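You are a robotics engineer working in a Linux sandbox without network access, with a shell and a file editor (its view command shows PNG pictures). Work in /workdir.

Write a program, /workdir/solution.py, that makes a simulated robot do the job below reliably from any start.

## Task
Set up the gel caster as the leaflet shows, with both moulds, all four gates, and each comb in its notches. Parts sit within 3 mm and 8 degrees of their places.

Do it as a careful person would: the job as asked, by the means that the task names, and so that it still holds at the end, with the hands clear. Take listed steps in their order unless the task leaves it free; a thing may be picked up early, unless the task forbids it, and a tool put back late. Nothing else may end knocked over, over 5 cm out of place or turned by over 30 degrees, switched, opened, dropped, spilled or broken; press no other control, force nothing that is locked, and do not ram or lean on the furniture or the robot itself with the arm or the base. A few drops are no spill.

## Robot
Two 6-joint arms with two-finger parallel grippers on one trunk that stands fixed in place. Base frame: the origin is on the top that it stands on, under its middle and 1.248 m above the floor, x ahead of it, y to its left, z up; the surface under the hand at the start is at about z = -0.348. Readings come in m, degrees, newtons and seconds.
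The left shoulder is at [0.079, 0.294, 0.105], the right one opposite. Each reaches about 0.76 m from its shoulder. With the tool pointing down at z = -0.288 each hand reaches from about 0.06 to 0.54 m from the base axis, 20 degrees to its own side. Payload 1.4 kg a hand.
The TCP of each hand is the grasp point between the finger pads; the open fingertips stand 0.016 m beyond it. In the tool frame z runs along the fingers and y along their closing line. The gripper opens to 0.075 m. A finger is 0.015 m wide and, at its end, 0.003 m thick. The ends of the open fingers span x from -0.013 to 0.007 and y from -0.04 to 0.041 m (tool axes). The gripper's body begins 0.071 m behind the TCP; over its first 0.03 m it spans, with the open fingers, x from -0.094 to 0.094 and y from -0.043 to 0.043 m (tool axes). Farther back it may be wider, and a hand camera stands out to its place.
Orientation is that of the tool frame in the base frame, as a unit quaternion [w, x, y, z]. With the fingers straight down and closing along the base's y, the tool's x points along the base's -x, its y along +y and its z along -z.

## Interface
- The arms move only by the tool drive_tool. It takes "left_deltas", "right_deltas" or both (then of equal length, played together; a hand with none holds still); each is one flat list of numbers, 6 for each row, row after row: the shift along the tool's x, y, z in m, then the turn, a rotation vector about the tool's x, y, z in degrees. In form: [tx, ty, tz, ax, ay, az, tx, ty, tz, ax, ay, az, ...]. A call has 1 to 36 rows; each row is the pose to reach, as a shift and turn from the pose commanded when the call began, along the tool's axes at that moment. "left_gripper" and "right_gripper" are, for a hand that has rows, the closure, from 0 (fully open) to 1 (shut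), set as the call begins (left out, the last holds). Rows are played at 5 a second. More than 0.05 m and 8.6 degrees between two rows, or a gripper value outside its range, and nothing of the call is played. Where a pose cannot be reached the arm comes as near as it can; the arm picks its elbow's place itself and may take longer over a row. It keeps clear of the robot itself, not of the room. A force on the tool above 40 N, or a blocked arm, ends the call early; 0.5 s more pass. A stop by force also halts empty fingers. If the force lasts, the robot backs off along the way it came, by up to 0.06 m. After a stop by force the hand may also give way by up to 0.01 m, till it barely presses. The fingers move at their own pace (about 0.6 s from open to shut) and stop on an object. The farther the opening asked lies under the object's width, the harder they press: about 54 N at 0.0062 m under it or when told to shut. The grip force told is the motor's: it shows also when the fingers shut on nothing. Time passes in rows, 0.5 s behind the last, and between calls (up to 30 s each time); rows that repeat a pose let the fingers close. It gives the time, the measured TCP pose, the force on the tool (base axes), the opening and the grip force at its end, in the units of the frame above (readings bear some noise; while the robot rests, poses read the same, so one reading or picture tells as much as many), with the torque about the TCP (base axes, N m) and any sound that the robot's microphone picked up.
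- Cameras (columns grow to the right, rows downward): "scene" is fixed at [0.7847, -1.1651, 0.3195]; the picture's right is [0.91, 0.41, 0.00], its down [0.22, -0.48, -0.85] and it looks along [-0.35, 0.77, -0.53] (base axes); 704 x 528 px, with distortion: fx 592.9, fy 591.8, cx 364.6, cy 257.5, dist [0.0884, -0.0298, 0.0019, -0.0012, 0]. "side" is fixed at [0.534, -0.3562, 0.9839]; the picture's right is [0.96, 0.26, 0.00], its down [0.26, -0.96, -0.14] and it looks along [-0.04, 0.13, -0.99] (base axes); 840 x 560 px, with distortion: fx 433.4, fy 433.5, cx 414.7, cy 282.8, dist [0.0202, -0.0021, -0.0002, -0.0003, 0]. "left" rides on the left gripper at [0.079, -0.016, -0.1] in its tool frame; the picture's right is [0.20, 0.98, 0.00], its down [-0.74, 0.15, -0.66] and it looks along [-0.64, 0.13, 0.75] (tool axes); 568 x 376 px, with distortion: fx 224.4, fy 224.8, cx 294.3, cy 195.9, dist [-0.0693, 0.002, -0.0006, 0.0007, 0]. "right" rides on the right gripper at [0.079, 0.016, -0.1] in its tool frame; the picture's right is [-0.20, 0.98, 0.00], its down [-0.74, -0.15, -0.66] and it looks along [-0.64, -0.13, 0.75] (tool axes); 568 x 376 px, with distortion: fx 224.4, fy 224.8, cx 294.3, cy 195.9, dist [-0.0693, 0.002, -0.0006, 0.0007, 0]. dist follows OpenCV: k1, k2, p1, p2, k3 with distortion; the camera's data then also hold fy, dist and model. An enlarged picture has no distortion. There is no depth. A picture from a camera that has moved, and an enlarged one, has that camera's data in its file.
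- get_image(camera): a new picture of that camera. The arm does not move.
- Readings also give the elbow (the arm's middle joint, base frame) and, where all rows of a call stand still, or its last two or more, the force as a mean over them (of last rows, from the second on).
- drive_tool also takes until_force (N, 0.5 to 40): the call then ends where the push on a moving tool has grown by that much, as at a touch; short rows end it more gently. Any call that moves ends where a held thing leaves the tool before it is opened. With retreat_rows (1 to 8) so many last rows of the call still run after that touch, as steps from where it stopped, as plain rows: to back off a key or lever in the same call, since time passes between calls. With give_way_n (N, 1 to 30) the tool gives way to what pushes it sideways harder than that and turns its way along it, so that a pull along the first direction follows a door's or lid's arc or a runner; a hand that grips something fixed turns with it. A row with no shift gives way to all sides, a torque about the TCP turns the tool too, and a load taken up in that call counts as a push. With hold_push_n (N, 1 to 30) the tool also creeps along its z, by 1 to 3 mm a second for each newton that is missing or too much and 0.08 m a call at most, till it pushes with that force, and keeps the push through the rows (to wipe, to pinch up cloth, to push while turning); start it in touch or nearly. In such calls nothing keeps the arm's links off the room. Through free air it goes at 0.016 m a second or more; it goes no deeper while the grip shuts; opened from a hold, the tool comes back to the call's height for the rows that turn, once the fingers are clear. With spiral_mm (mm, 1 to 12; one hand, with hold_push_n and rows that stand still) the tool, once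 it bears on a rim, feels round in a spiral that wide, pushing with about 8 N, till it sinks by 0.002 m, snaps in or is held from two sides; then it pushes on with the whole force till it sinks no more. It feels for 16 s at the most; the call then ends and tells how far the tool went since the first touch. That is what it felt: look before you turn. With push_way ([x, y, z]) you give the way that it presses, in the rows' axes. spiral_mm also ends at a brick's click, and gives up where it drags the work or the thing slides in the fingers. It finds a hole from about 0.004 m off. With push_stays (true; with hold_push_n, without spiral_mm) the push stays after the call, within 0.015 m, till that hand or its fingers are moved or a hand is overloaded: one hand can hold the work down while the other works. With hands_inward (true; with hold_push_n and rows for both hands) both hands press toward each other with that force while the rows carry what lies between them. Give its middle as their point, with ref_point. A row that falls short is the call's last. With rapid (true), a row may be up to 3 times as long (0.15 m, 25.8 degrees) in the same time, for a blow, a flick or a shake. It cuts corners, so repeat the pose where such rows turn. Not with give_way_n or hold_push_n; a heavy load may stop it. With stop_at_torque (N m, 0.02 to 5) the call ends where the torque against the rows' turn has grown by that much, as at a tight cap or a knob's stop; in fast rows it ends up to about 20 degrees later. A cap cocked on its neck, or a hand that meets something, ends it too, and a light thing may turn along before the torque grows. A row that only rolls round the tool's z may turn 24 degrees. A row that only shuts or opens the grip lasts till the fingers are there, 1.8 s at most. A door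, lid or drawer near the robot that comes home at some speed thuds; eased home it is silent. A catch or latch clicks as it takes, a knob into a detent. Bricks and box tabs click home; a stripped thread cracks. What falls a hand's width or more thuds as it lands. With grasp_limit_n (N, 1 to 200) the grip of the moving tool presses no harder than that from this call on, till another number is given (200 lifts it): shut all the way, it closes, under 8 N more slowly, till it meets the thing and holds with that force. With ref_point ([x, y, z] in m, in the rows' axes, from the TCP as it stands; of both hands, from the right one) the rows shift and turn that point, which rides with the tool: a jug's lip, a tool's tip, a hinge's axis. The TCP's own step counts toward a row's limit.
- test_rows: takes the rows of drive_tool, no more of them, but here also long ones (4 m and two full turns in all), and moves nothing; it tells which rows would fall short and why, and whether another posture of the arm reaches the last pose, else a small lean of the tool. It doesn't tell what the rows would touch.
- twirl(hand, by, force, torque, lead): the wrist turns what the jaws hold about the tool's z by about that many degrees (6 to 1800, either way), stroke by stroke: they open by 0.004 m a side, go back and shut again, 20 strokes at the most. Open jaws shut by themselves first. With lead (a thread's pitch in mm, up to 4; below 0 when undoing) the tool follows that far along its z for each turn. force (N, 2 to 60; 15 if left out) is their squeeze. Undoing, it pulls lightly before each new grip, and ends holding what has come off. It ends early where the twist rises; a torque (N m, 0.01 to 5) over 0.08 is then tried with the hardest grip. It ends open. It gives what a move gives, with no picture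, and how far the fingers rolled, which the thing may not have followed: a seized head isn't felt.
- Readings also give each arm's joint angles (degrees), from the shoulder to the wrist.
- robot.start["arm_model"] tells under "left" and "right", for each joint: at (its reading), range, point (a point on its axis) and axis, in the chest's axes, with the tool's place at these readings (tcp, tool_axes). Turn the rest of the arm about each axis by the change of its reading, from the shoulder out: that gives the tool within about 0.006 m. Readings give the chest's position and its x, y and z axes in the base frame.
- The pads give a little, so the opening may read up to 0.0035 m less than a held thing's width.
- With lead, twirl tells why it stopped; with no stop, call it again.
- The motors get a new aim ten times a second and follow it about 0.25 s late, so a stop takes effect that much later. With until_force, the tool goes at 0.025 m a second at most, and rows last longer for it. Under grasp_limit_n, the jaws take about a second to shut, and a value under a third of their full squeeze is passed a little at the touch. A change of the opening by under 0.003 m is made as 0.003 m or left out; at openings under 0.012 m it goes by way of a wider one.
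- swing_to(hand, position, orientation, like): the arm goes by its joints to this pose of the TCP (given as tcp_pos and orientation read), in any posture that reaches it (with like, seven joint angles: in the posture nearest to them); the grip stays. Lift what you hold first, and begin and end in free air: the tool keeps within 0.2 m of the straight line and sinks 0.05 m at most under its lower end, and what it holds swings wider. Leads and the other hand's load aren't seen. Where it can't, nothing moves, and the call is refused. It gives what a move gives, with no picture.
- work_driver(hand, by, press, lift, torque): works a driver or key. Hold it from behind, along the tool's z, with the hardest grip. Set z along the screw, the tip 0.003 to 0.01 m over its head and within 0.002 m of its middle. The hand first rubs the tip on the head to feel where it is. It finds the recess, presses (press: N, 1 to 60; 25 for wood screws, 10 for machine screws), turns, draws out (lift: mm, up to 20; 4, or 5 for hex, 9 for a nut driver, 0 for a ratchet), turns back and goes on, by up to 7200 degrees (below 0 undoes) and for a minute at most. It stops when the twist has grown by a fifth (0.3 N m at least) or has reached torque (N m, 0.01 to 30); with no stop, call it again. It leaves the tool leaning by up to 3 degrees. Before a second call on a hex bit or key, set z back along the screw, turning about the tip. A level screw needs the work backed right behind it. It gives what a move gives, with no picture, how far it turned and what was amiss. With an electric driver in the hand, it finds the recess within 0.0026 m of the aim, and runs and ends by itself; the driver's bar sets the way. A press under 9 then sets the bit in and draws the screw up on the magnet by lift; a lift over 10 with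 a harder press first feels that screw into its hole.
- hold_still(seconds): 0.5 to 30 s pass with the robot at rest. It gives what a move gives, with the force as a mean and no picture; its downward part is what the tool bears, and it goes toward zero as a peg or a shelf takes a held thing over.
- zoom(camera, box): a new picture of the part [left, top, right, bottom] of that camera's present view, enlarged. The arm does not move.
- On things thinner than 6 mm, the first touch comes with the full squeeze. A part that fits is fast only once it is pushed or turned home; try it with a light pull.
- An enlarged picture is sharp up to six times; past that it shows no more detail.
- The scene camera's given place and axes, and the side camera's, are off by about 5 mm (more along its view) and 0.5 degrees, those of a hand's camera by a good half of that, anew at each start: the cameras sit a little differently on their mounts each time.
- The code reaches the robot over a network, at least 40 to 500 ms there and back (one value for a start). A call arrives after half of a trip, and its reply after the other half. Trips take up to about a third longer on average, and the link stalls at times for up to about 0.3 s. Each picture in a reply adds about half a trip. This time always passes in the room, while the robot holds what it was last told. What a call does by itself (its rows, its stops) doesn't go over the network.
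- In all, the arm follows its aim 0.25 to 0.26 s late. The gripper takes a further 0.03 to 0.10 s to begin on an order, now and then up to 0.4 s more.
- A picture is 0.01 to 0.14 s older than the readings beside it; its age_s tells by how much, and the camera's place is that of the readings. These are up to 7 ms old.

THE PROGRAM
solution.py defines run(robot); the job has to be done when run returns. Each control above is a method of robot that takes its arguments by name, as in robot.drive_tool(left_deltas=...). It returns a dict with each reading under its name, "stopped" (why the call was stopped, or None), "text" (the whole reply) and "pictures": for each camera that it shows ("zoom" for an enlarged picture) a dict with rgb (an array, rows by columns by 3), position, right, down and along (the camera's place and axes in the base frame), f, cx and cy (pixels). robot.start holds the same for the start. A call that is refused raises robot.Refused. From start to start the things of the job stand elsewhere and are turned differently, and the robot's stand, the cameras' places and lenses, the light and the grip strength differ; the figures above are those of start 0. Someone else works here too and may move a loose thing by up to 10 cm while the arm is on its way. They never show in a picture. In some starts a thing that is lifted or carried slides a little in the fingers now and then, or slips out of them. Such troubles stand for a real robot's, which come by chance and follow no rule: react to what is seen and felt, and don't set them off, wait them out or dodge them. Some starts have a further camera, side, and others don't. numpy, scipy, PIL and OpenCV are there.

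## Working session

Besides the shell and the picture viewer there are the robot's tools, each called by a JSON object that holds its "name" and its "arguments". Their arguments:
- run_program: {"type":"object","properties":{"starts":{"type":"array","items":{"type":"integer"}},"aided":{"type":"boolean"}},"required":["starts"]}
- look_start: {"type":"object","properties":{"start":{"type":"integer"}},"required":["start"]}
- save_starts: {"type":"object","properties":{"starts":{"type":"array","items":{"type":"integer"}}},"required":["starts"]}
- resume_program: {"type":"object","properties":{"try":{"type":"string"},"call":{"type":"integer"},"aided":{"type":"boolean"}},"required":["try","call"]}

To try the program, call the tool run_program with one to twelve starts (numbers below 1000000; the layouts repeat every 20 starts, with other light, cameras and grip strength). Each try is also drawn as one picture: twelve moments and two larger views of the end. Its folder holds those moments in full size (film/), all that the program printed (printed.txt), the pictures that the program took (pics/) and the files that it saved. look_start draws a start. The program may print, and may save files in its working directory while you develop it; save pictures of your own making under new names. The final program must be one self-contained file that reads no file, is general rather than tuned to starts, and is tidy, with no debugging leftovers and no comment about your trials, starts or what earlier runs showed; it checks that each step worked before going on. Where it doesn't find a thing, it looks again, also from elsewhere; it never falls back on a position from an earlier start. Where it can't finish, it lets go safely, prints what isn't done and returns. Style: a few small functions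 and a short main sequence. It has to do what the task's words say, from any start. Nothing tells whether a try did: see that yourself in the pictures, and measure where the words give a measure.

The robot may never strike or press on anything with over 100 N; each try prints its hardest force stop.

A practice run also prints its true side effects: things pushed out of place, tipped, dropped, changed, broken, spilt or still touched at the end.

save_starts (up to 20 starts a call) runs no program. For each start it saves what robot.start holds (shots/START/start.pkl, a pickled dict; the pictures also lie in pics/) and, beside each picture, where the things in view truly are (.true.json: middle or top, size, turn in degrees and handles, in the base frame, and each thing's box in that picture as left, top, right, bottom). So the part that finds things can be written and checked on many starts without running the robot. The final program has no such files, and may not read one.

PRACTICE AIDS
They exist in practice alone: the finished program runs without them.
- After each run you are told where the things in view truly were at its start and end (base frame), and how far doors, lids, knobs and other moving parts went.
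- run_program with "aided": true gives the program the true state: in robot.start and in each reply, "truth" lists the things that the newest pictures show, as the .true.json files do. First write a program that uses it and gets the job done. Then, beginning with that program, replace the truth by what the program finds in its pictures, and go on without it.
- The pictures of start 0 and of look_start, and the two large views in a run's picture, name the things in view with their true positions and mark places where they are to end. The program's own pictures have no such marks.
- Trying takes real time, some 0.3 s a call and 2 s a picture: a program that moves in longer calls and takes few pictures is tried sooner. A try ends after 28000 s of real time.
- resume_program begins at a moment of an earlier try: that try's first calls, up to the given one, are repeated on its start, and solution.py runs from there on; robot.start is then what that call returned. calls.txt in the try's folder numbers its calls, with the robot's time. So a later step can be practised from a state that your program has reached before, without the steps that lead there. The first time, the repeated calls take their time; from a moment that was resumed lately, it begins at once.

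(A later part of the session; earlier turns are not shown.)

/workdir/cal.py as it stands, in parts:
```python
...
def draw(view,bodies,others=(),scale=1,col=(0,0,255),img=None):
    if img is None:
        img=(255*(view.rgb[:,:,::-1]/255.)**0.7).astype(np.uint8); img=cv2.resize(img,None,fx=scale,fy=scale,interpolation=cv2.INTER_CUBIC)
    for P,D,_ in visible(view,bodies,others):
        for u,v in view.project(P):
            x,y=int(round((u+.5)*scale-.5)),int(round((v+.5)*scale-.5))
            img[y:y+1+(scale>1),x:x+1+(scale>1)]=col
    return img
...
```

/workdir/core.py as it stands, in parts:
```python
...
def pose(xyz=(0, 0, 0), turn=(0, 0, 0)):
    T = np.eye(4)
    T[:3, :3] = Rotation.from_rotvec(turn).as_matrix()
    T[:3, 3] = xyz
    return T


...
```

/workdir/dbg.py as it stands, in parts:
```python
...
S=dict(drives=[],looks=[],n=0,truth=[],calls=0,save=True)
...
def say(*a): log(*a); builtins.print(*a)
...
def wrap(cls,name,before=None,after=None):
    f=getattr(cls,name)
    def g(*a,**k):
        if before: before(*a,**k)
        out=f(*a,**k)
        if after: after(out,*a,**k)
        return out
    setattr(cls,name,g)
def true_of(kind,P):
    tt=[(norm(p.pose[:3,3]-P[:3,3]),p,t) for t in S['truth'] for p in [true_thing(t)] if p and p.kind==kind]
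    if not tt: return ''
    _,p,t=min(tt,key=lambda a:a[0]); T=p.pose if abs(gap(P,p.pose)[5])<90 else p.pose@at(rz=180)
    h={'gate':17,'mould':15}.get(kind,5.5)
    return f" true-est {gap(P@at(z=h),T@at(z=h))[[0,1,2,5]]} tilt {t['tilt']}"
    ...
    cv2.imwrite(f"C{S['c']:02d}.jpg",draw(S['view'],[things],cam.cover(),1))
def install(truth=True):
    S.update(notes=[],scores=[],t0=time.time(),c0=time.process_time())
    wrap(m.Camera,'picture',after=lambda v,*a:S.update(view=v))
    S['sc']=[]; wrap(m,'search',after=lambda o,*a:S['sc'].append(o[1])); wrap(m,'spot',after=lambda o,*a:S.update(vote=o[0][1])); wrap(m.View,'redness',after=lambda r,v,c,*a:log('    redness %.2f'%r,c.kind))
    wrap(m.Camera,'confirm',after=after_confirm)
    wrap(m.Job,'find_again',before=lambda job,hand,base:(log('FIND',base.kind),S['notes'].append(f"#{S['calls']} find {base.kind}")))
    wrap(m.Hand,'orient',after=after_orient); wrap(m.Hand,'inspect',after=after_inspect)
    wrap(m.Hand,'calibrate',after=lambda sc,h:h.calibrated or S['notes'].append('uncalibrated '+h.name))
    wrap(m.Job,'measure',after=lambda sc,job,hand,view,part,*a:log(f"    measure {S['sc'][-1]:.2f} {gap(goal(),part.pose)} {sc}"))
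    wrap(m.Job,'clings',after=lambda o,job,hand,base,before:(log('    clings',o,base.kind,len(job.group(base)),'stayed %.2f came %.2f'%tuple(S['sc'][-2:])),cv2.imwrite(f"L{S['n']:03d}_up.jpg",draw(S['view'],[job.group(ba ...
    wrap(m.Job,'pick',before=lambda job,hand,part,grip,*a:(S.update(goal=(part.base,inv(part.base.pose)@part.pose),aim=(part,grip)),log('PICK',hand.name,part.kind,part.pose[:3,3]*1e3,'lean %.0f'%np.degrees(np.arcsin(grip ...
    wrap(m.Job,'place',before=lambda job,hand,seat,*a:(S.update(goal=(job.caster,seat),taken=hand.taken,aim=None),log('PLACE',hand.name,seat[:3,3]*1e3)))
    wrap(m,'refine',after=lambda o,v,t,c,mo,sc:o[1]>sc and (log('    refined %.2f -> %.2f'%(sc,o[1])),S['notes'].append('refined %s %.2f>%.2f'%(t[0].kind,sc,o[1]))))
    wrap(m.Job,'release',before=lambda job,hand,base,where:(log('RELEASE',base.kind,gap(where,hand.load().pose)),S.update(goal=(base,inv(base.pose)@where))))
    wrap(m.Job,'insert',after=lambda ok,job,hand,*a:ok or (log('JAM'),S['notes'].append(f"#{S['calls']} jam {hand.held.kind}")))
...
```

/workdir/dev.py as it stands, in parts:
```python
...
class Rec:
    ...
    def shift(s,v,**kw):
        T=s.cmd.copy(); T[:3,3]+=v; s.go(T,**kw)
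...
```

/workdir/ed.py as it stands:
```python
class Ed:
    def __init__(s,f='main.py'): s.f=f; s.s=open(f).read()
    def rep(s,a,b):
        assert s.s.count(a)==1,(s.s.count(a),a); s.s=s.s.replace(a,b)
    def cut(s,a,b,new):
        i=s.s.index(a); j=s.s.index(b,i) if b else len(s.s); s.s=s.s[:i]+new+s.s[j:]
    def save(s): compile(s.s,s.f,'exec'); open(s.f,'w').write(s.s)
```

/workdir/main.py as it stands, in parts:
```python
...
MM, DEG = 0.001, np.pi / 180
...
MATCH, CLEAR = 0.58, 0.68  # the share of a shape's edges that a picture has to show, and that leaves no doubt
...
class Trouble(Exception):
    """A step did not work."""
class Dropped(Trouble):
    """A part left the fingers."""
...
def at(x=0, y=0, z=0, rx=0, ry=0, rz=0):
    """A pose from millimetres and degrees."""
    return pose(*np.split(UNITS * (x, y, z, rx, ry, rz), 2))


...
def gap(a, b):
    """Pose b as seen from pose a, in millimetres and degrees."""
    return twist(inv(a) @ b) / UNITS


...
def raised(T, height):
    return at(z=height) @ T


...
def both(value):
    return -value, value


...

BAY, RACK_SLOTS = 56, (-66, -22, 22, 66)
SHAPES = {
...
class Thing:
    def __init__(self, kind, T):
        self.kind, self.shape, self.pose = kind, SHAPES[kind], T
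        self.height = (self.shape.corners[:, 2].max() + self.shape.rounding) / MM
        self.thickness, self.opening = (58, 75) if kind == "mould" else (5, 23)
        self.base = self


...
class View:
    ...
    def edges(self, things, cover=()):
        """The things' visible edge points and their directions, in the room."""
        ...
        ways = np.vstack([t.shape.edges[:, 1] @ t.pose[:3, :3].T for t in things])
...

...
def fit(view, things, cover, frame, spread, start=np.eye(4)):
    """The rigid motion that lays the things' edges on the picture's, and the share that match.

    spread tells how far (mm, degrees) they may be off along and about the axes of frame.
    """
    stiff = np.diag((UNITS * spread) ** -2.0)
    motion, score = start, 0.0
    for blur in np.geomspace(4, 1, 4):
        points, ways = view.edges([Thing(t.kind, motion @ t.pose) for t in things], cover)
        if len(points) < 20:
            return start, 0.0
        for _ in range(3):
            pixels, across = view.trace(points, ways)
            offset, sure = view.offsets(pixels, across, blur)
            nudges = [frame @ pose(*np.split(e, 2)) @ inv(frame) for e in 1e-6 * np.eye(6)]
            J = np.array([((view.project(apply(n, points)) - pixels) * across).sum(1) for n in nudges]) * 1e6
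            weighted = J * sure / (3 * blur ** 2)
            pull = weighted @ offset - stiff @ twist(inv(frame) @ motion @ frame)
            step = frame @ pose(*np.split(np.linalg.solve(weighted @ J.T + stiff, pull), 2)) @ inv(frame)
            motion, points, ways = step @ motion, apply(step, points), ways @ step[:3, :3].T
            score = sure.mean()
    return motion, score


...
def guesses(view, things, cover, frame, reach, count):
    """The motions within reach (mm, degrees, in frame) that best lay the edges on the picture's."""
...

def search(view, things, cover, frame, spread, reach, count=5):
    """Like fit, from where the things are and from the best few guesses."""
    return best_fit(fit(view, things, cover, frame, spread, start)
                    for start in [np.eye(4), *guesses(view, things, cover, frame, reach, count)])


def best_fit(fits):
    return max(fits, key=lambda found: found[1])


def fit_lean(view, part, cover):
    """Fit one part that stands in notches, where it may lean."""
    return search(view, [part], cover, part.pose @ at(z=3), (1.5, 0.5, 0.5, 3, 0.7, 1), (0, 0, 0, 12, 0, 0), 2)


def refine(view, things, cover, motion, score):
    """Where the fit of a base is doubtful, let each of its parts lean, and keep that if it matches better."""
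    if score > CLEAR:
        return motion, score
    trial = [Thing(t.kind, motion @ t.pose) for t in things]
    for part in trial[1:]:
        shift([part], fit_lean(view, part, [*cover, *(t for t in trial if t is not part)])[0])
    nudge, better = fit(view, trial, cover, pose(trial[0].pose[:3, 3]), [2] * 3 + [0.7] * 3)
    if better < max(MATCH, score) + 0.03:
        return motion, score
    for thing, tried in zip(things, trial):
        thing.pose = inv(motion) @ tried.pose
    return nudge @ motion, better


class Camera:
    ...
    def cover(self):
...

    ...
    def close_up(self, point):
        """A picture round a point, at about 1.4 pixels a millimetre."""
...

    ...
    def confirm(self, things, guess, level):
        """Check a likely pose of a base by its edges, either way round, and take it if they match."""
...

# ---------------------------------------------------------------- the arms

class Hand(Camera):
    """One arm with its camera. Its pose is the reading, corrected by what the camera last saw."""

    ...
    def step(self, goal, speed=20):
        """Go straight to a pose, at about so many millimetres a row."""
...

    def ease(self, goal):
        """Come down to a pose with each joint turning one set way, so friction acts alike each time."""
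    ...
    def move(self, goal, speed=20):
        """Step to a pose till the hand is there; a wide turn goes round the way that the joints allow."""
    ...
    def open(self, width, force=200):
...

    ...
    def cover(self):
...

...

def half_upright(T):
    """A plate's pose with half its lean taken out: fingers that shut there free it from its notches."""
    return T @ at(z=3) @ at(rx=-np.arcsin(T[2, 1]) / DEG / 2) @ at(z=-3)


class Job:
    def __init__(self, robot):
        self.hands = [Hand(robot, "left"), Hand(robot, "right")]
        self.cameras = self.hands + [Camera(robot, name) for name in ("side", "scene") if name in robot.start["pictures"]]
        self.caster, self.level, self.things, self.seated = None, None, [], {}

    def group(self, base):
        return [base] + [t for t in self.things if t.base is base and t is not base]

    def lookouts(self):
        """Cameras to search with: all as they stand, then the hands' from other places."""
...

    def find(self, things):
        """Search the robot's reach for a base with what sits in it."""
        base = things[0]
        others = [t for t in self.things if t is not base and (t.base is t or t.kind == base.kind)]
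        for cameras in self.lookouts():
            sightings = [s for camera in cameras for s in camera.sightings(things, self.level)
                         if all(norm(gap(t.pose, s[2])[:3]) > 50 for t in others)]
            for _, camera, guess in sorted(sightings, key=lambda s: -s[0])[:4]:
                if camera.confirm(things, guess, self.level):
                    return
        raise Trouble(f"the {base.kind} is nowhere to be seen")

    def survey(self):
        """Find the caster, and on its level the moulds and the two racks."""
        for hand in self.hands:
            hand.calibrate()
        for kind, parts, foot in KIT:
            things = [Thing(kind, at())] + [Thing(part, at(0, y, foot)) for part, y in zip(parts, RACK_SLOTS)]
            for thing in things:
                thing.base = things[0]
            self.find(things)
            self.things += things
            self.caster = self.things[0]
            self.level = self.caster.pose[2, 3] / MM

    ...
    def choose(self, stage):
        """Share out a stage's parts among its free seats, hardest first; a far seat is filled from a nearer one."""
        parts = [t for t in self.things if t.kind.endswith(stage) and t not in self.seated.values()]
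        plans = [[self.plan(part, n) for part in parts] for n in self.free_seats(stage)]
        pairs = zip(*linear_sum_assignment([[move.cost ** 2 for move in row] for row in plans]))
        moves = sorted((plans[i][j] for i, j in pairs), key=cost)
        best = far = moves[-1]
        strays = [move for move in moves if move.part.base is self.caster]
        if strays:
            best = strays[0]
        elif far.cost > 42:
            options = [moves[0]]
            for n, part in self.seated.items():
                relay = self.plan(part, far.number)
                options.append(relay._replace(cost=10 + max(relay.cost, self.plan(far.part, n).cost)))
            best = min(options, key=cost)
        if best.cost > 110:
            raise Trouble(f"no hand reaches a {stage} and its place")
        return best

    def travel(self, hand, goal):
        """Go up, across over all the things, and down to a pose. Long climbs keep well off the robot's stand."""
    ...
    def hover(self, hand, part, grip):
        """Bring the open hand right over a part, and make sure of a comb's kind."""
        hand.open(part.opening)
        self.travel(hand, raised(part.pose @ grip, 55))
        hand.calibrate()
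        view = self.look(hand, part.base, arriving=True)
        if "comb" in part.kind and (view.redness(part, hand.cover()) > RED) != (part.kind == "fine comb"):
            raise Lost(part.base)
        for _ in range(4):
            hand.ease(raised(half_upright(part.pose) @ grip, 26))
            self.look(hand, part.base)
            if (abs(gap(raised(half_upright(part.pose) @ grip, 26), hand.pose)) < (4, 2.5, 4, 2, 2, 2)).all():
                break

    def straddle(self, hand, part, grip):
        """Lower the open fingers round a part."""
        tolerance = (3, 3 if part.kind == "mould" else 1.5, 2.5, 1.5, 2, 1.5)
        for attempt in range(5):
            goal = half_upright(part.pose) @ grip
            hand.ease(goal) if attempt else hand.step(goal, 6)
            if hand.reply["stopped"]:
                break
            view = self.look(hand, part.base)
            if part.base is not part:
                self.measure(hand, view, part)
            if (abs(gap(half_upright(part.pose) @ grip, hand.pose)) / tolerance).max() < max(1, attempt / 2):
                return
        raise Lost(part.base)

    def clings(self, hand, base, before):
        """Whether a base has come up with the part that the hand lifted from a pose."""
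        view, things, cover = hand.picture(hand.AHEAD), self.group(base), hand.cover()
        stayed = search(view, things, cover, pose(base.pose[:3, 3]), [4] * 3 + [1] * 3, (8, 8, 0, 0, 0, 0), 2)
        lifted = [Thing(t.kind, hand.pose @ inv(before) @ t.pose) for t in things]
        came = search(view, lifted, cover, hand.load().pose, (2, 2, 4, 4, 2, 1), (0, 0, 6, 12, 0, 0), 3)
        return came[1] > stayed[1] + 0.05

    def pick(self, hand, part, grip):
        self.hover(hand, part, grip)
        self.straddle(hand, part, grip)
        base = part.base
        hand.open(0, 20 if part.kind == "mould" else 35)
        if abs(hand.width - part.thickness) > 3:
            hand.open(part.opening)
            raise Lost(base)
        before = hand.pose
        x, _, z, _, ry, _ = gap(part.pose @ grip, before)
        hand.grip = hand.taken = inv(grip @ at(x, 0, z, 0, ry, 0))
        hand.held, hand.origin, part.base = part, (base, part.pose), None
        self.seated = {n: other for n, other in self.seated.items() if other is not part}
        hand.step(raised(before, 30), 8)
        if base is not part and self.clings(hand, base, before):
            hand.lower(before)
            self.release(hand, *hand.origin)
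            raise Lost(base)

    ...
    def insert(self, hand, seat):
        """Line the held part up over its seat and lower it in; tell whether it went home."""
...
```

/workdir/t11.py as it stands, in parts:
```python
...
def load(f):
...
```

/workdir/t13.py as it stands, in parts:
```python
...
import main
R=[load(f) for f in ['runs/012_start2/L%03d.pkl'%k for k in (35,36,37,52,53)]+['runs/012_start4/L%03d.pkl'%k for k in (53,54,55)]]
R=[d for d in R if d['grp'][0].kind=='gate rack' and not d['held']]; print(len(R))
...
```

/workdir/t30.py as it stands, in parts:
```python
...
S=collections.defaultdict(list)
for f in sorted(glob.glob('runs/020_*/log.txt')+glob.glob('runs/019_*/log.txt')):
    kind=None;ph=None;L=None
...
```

View /workdir/v/a.png

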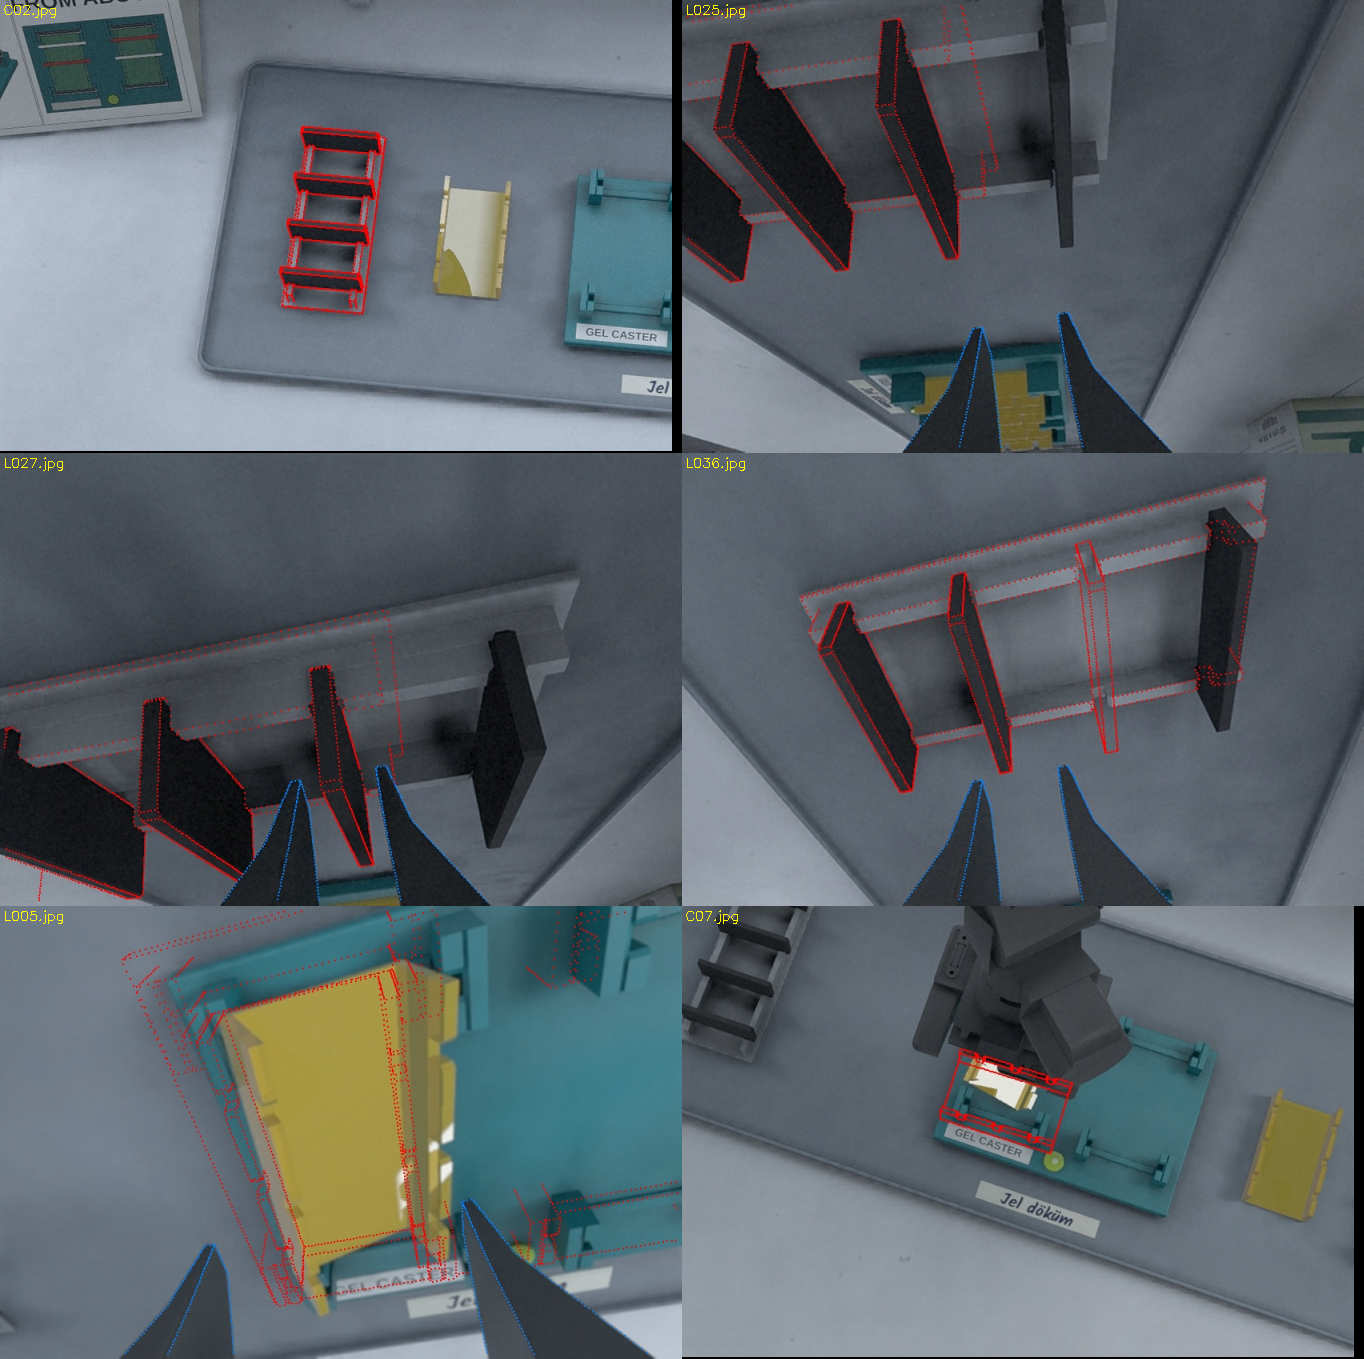

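```bash
cd /workdir && cat > t32.py <<'E'
from t11 import *
import time
d=load('runs/023_start307/L025.pkl'); v=d['view']; g=d['grp']; cov=d['fingers']
fr=pose(g[0].pose[:3,3])
for s in (-44,0,44):
    mo,sc=fit(v,g,cov,fr,[15]*3+[4]*3,g[0].pose@at(y=s)@inv(g[0].pose))
    tt=[Thing(t.kind,mo@t.pose) for t in g]
    print(s,round(sc,3),gap(g[0].pose,mo@g[0].pose),len(v.edges(tt,cov)[0]))
# from the original prior
g2=[Thing(t.kind,at(-28,11)@t.pose) for t in g]; fr=pose(g2[0].pose[:3,3])
for st in guesses(v,g2,cov,fr,(50,50,6,0,0,8),8):
    mo,sc=fit(v,g2,cov,fr,[15]*3+[4]*3,st); print(gap(g[0].pose,st@g2[0].pose),round(sc,3),gap(g[0].pose,mo@g2[0].pose))
E
python3 t32.py; sed -n 100,104p runs/023_start307/log.txt | cut -c1-150; grep -B12 -m1 "PICK right gate" runs/023_start307/log.txt | grep " L" | cut -c1-150;  grep " L.* r " runs/023_start307/log.txt | head -12| cut -c1-150
```

```text
-44 0.676 [-0.1 -44.1 0.3 -0.3 0.1 0.0] 626
0 0.698 [-0.0 0.0 0.0 0.0 0.0 0.0] 992
44 0.773 [-0.3 44.3 0.4 0.2 0.0 0.0] 1334
[-0.5 44.7 0.0 0.0 0.0 0.0] 0.773 [-0.3 44.3 0.4 0.2 0.0 0.0]
[0.3 -0.3 0.0 0.0 0.0 0.0] 0.698 [-0.0 0.0 0.0 0.0 0.0 -0.0]
[14.0 42.2 -4.0 -0.0 -0.0 -6.0] 0.427 [8.2 42.9 -1.2 -0.2 5.9 -5.4]
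[24.6 44.5 0.0 0.0 0.0 0.0] 0.392 [24.2 44.5 0.6 0.4 -0.1 -0.2]
[-15.8 0.4 0.0 0.0 0.0 0.0] 0.498 [-15.2 -0.7 -0.5 -0.4 0.1 -0.1]
[-21.2 0.1 0.0 0.0 0.0 0.0] 0.485 [-20.5 -0.7 -0.5 -0.5 0.1 -0.4]
[35.5 41.8 0.0 -0.0 -0.0 -6.0] 0.307 [34.8 42.9 -0.7 0.4 2.1 -4.5]
[-41.6 44.0 0.0 0.0 0.0 2.0] 0.452 [-41.2 43.9 -1.1 0.3 -3.9 1.6]
PICK right gate [287.8 -275.7 -332.4] lean -30
   #95 t142 r rows 2 d [-0.0 0.0 -0.0 -0.0 0.0 -0.0] F [-1.5 -0.4 -0.5] w 23.2 g 0  
   #96 t147 r rows 23 d [-7.3 9.9 348.2 -24.2 -23.6 -88.5] F [-0.6 0.8 1.4] w 23.2 g 0  
   #97 t148 r rows 3 d [1.8 30.3 1.8 0.5 -0.1 -0.1] F [-0.6 0.2 1.6] w 23.2 g 0  
 L25 #98 r gate rack sc 0.70 corr [7.9 1.8 -4.8] base [381.1 -288.9 86.7] hand [-37.9 28.3 -49.4 0.9 -0.3 -4.5]
 L22 #87 l caster sc 0.72 corr [0.9 0.7 -3.5] base [353.6 43.3 92.4]
 L23 #89 l caster sc 0.69 corr [1.5 0.6 -3.5] base [352.8 43.1 92.4]
 L24 #92 l caster sc 0.72 corr [-0.2 0.6 -3.3] base [354.4 43.1 92.4]
 L1 #32 r mould sc 0.78 corr [4.0 1.7 -2.0] base [353.3 -154.2 86.1] hand [-14.6 9.9 -57.8 -2.5 -2.0 -6.4]
 L2 #34 r mould sc 0.78 corr [3.9 1.8 -1.7] base [353.2 -153.2 86.3] hand [-4.3 -3.0 -26.0 0.3 -0.0 -0.8]
 L3 #36 r mould sc 0.77 corr [3.6 1.8 -1.8] base [353.0 -153.4 86.3] hand [-2.2 0.4 -26.4 0.0 0.1 -0.1]
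 L4 #38 r mould sc 0.79 corr [3.9 1.8 -1.8] base [353.3 -153.9 86.1] hand [1.3 -0.1 0.2 -0.1 -0.1 -0.0]
 L5 #44 r caster sc 0.75 corr [0.4 2.0 -1.1] base [357.9 41.0 86.0]
 L6 #46 r caster sc 0.73 corr [1.1 1.5 -1.3] base [357.2 42.3 86.3]
 L7 #48 r caster sc 0.75 corr [1.2 1.4 -1.5] base [357.1 42.6 86.2]
 L8 #50 r caster sc 0.73 corr [1.6 1.2 -1.7] base [356.7 42.7 86.4]
 L9 #52 r caster sc 0.71 corr [1.7 0.9 -1.7] base [356.7 42.5 86.4]
 L10 #54 r caster sc 0.69 corr [1.3 1.4 -1.5] base [357.2 42.4 86.2]
 L11 #56 r caster sc 0.69 corr [1.7 1.6 -1.3] base [356.4 42.4 86.2]
 L12 #59 r caster sc 0.73 corr [-0.3 1.5 -1.2] base [357.6 43.3 86.3]
```

```bash
cd /workdir && cat > t33.py <<'E'
from t11 import *
import re
R=[]
for f in sorted(glob.glob('runs/023_*/log.txt')+glob.glob('runs/020_*/log.txt')):
    if '307' in f: continue
    nxt=False
    for l in open(f):
        if l.startswith('PICK'): nxt=True
        m=re.match(r' L(\d+) .* rack sc',l)
        if l.startswith(' L') and nxt:
            nxt=False
            if not m: continue
            p=f.replace('log.txt','L%03d.pkl'%int(m[1]))
            try: d=load(p)
            except Exception as e: continue
            v=d['view']; g=d['grp']; cov=d['fingers']; fr=pose(g[0].pose[:3,3])
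            sc=[fit(v,g,cov,fr,[15]*3+[4]*3,g[0].pose@at(y=s)@inv(g[0].pose))[1] for s in (0,-44,44)]
            R.append((round(sc[0]-max(sc[1:]),3),p,g[0].kind,len(g),np.round(sc,2).tolist()))
for r in sorted(R)[:12]: print(r)
print(len(R))
E
time python3 t33.py
```

```text
(np.float64(0.022), 'runs/020_start146/L023.pkl', 'gate rack', 5, [0.75, 0.73, 0.55])
(np.float64(0.03), 'runs/023_start311/L028.pkl', 'gate rack', 5, [0.77, 0.58, 0.74])
(np.float64(0.037), 'runs/020_start140/L072.pkl', 'comb rack', 5, [0.76, 0.72, 0.61])
(np.float64(0.041), 'runs/023_start301/L021.pkl', 'gate rack', 5, [0.74, 0.57, 0.7])
(np.float64(0.042), 'runs/023_start303/L027.pkl', 'gate rack', 5, [0.75, 0.71, 0.61])
(np.float64(0.046), 'runs/023_start302/L022.pkl', 'gate rack', 5, [0.77, 0.57, 0.73])
(np.float64(0.047), 'runs/020_start144/L023.pkl', 'gate rack', 5, [0.74, 0.57, 0.69])
(np.float64(0.047), 'runs/020_start145/L025.pkl', 'gate rack', 5, [0.78, 0.63, 0.73])
(np.float64(0.047), 'runs/023_start306/L025.pkl', 'gate rack', 5, [0.77, 0.72, 0.6])
(np.float64(0.048), 'runs/020_start146/L069.pkl', 'comb rack', 5, [0.77, 0.63, 0.72])
(np.float64(0.051), 'runs/020_start111/L029.pkl', 'gate rack', 5, [0.77, 0.72, 0.56])
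(np.float64(0.052), 'runs/023_start116/L075.pkl', 'comb rack', 5, [0.79, 0.62, 0.74])
174
real	0m33.675s
user	0m33.681s
sys	0m0.144s
```

```bash
cd /workdir && cat > t34.py <<'E'
from t11 import *
import time
def fit_aslant(view, part, cover, dbgp=False):
    middle = part.pose @ at(z=15)
    fits = []
    for rx, ry in itertools.product((-16, 0, 16), (-36, -18, 0, 18, 36)):
        tip = middle @ at(z=20, rx=rx, ry=ry) @ inv(middle)
        tipped = [Thing(part.kind, tip @ part.pose)]
        t=time.time()
        motion, score = search(view, tipped, cover, tip @ middle, [10] * 3 + [6] * 3, (24, 24, 16, 6, 6, 10), 2)
        fits.append((motion @ tip, score))
        if dbgp: print(rx,ry,round(score,2),gap(middle,motion@tip@middle),round(time.time()-t,1))
    return best_fit(fits)
if __name__=='__main__':
    d=load('runs/023_start314/L006.pkl'); v=d['view']
    # emulate the coarser view from higher up
    k=0.45; v.rgb=cv2.resize(v.rgb,None,fx=k,fy=k,interpolation=cv2.INTER_AREA); v.f*=k; v.centre=(v.centre+.5)*k-.5; v.size=np.array(v.rgb.shape[1::-1]); v.tone=cv2.GaussianBlur(10*np.sqrt(v.rgb.astype(np.float32)+4),(0,0),0.8)
    part=Thing('mould',raised(d['grp'][1].pose,-14))
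    mo,sc=fit_aslant(v,part,d['fingers'],True); shift([part],mo)
    cv2.imwrite('v/a.png',dbg.draw(v,[[part]],d['fingers'],3))
E
time python3 t34.py
```

```text
-16 -36 0.74 [-9.1 -3.4 29.7 -3.2 -24.2 -3.2] 0.3
-16 -18 0.67 [-7.9 -4.5 32.7 -3.9 -18.1 -2.5] 0.3
-16 0 0.6 [-5.4 22.9 21.1 -17.7 -12.4 -3.8] 0.3
-16 18 0.56 [-8.8 -6.6 40.3 -7.4 1.7 -3.4] 0.3
-16 36 0.51 [-8.7 -5.5 38.7 -3.3 15.4 4.9] 0.3
0 -36 0.74 [-9.1 -3.4 29.7 -3.2 -24.2 -3.2] 0.3
0 -18 0.67 [-7.9 -4.5 32.5 -3.6 -17.7 -2.6] 0.2
0 0 0.57 [-5.7 -1.9 17.3 12.5 -3.0 2.2] 0.1
0 18 0.57 [-11.5 -4.5 36.2 9.0 0.6 -2.0] 0.3
0 36 0.56 [-9.5 -7.2 39.2 11.7 15.6 5.3] 0.3
16 -36 0.63 [-9.6 -3.1 26.6 0.1 -24.7 -4.9] 0.2
16 -18 0.58 [-5.1 -1.6 15.3 14.0 -10.1 0.3] 0.1
16 0 0.58 [-5.4 -1.5 14.7 14.0 -6.5 1.1] 0.1
16 18 0.58 [-11.6 -6.4 39.6 8.2 6.5 1.1] 0.2
16 36 0.44 [-4.5 -5.5 27.9 17.6 18.2 0.1] 0.3
real	0m3.971s
user	0m4.043s
sys	0m0.116s
```

```bash
cd /workdir && sed -i 's/^            sc=\[fit.*/            ff=[fit(v,g,cov,fr,[15]*3+[4]*3,g[0].pose@at(y=s)@inv(g[0].pose)) for s in (0,-44,44)]; sc=[(s-0.5)*len(v.edges([Thing(t.kind,mo@t.pose) for t in g],cov)[0]) for mo,s in ff]/; s/round(sc\[0\]-max(sc\[1:\]),3)/round(1-max(sc[1:])\/sc[0],3)/' t33.py && python3 t33.py | cut -c1-150
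```

```text
(np.float64(0.278), 'runs/023_start311/L028.pkl', 'gate rack', 5, [459.62, 129.26, 331.62])
(np.float64(0.304), 'runs/020_start146/L023.pkl', 'gate rack', 5, [401.7, 279.63, 91.34])
(np.float64(0.331), 'runs/023_start116/L075.pkl', 'comb rack', 5, [472.22, 203.19, 316.03])
(np.float64(0.333), 'runs/020_start140/L072.pkl', 'comb rack', 5, [425.63, 284.1, 183.12])
(np.float64(0.348), 'runs/020_start116/L071.pkl', 'comb rack', 5, [472.89, 228.48, 308.4])
(np.float64(0.354), 'runs/023_start306/L025.pkl', 'gate rack', 5, [456.71, 295.21, 179.11])
(np.float64(0.365), 'runs/020_start144/L023.pkl', 'gate rack', 5, [406.24, 125.82, 257.87])
(np.float64(0.386), 'runs/020_start145/L025.pkl', 'gate rack', 5, [414.6, 214.1, 254.71])
(np.float64(0.387), 'runs/023_start309/L074.pkl', 'comb rack', 5, [398.3, 234.73, 243.97])
(np.float64(0.389), 'runs/023_start302/L022.pkl', 'gate rack', 5, [392.94, 125.39, 239.92])
(np.float64(0.393), 'runs/023_start309/L027.pkl', 'gate rack', 5, [442.26, 158.48, 268.62])
(np.float64(0.401), 'runs/023_start301/L021.pkl', 'gate rack', 5, [337.56, 110.99, 202.06])
174
```

View /workdir/v/a.png

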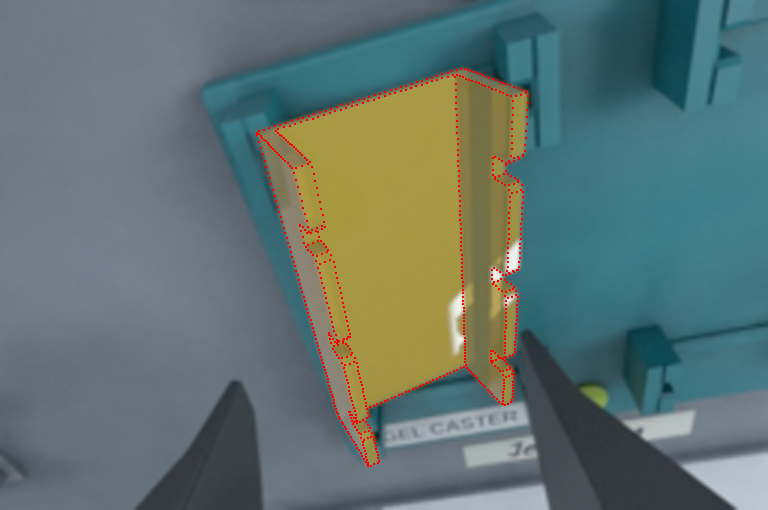

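```bash
cd /workdir && grep -l "left the tool" runs/*/log.txt | while read f; do echo $f $(grep -m1 "left the tool" $f | cut -c1-60) picks_before=$(awk '/left the tool/{exit} /^PLACE/{n++} END{print n}' $f); done
cat > e41.py <<'E'
from ed import Ed
e=Ed()
e.rep('''        self.base = self
''','''        self.base, self.handled = self, False

    def moved(self, motion):
        return Thing(self.kind, motion @ self.pose)
''')
e.rep('view.edges([Thing(t.kind, motion @ t.pose) for t in things], cover)','view.edges([t.moved(motion) for t in things], cover)')
e.rep('trial = [Thing(t.kind, motion @ t.pose) for t in things]','trial = [t.moved(motion) for t in things]')
e.rep('lifted = [Thing(t.kind, hand.pose @ inv(before) @ t.pose) for t in things]','lifted = [t.moved(hand.pose @ inv(before)) for t in things]')
e.cut('def search(view, things','def best_fit(fits):','''def search(view, things, cover, frame, spread, reach, count=5):
    """Like fit, from where the things are and from the best few guesses. A rack is also tried one slot on."""
    fits = [best_fit(fit(view, things, cover, frame, spread, start)
                     for start in [np.eye(4), *guesses(view, things, cover, frame, reach, count)])]
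    if "rack" in things[0].kind and reach[0] > PITCH / 2:
        rack = things[0].pose
        fits += [fit(view, things, cover, frame, spread, fits[0][0] @ rack @ at(y=y) @ inv(rack)) for y in both(PITCH)]
        fits.sort(key=lambda found: (0.5 - found[1]) * len(view.edges([t.moved(found[0]) for t in things], cover)[0]))
    return fits[0]


''')
e.rep('BAY, RACK_SLOTS = 56, (-66, -22, 22, 66)','BAY, PITCH = 56, 44\nRACK_SLOTS = PITCH * np.arange(-1.5, 2)')
e.rep('''def refine(view, things, cover, motion, score):''','''def fit_aslant(view, part, cover):
    """Fit a part that has fallen, and may lie tipped on top of something."""
    def near(tip):
        middle = tip @ part.pose @ at(z=part.height / 2)
        motion, score = search(view, [part.moved(tip)], cover, middle, [10] * 3 + [8] * 3, (24, 24, 16, 0, 0, 10), 2)
        return motion @ tip, score

    def around(motion, pitches, rolls):
        middle = motion @ part.pose @ at(z=part.height / 2)
        return best_fit(near(middle @ at(rx=rx, ry=ry) @ inv(middle) @ motion) for rx in pitches for ry in rolls)

    rough, _ = around(at(z=20), range(-24, 25, 12), range(-48, 49, 12))
    return around(rough, (-5, 0, 5), (-6, 0, 6))


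def refine(view, things, cover, motion, score):''')
e.rep('''        shift([part], fit_lean(view, part, [*cover, *(t for t in trial if t is not part)])[0])
''','''        lean, match = fit_lean(view, part, [*cover, *(t for t in trial if t is not part)])
        if match > MATCH:
            shift([part], lean)
''')
e.rep('''

# ---------------------------------------------------------------- the arms
''','''
    def confirm_fallen(self, part, guess):
        """Check a likely place of a fallen part, and take its pose if the edges leave no doubt."""
        part.pose = guess
        motion, score = fit_aslant(self.close_up(guess[:3, 3]), part, self.cover())
        shift([part], motion)
        return score > CLEAR


# ---------------------------------------------------------------- the arms
''')
e.cut('    def find(self, things):','    def survey(self):','''    def find(self, things):
        """Search the robot's reach for a base with what sits in it. Only the hands see well how a fallen one lies."""
        base = things[0]
        others = [t for t in self.things if t is not base and (t.kind == base.kind or t.base is t and not base.handled)]
        for cameras in self.lookouts():
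            sightings = [s for camera in (self.hands if base.handled else cameras)
                         for s in camera.sightings(things, self.level)
                         if all(norm(gap(t.pose, s[2])[:3]) > 50 for t in others)]
            for _, camera, guess in sorted(sightings, key=lambda s: -s[0])[:4]:
                if camera.confirm_fallen(base, guess) if base.handled else camera.confirm(things, guess, self.level):
                    if all(norm(gap(t.pose, base.pose)[:2]) > 40 for t in others):
                        return
        raise Trouble(f"the {base.kind} is nowhere to be seen")

''')
e.rep('strays = [move for move in moves if move.part.base is self.caster]','strays = [move for move in moves if move.part.handled]')
e.rep('hand.held, hand.origin, part.base = part, (base, part.pose), None','hand.held, hand.origin = part, (base, part.pose)\n        part.base, part.handled = None, True')
e.cut('def half_upright(T):','class Job:','''def aim(part, grip, lift=0):
    """Where the tool takes a part. Half of a plate's lean is left out, so that the fingers free it from its notches."""
    lean = 0 if part.kind == "mould" else np.arcsin(part.pose[2, 1]) / DEG
    return part.pose @ at(z=3, rx=-lean / 2) @ at(z=lift - 3) @ grip


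''')
e.rep('self.travel(hand, raised(part.pose @ grip, 55))','self.travel(hand, aim(part, grip, 55))')
e.rep('hand.ease(raised(half_upright(part.pose) @ grip, 26))','hand.ease(aim(part, grip, 26))')
e.rep('gap(raised(half_upright(part.pose) @ grip, 26), hand.pose)','gap(aim(part, grip, 26), hand.pose)')
e.rep('''            goal = half_upright(part.pose) @ grip
            hand.ease(goal) if attempt else hand.step(goal, 6)
''','''            if attempt:
                hand.ease(aim(part, grip))
            else:
                hand.step(aim(part, grip), 6)
''')
e.rep('gap(half_upright(part.pose) @ grip, hand.pose)','gap(aim(part, grip), hand.pose)')
e.save()
e=Ed('dbg.py')
e.rep('''    wrap(m.Camera,'confirm',after=after_confirm)
''','''    wrap(m.Camera,'confirm',after=after_confirm)
    wrap(m,'fit_aslant',after=after_aslant)
''')
e.rep('''def install(truth=True):''','''def after_aslant(o,view,part,cover):
    S['c']=S.get('c',0)+1; P=o[0]@part.pose
    say(f" A{S['c']} sc {o[1]:.2f} {gap(part.pose,P)}"+true_of('mould',P))
    pickle.dump(dict(view=view,guess=part.pose,cover=[(t.kind,t.pose) for t in cover],got=P,truth=S['truth']),open(f"A{S['c']:02d}.pkl",'wb'))
    cv2.imwrite(f"A{S['c']:02d}.jpg",draw(view,[[part.moved(o[0])]],cover,1))
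def install(truth=True):''')
e.save()
E
python3 e41.py; cat > inj.py <<'E'
"""dev only: exercise the recovery paths by letting go on purpose"""
import os, dbg, main as m
from main import *
def go(robot):
    s=int(os.getcwd().split('start')[1]); rng=np.random.default_rng(s); count={}
    place=m.Job.place
    def p(job,hand,seat):
        part=hand.held; count[part]=count.get(part,0)+1
        if count[part]<=2:
            wide=rng.random()<0.4; out=np.sign(seat[0,3])
            off=at(x=out*rng.uniform(12,70) if wide else rng.normal()*9,y=rng.normal()*9,rz=rng.normal()*3); h=72 if wide else 50
            job.travel(hand,raised(job.caster.pose@off@seat,h)@inv(hand.grip))
            hand.held=None; hand.open(part.opening); hand.held=part; dbg.say('INJECT',gap(np.eye(4),off)[[0,1,5]],h,'call',dbg.S['calls']); raise Dropped('injected')
        return place(job,hand,seat)
    m.Job.place=p
    fill=m.Job.fill
    def f(job,stage):
        if stage!='mould': raise Trouble('test over')
        fill(job,stage)
    m.Job.fill=f
    dbg.go(robot)
E
cat > solution.py <<'E'
import sys; sys.path.insert(0,'/workdir')
import inj
def run(robot): inj.go(robot)
E
```

```text
runs/019_start116/log.txt #82 t117 l rows 10 d [-2.7 0.2 -3.9 0.7 7.8 0.4] F [0.3 0 picks_before=2
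runs/021_start200/log.txt #39 t50 r rows 6 d [-1.8 -2.1 -60.2 -0.0 0.0 0.0] F [-0.2 picks_before=1
runs/023_start314/log.txt #43 t69 r rows 3 d [3.5 -1.8 26.3 0.5 0.1 0.4] F [-1.7 -1 picks_before=1
```

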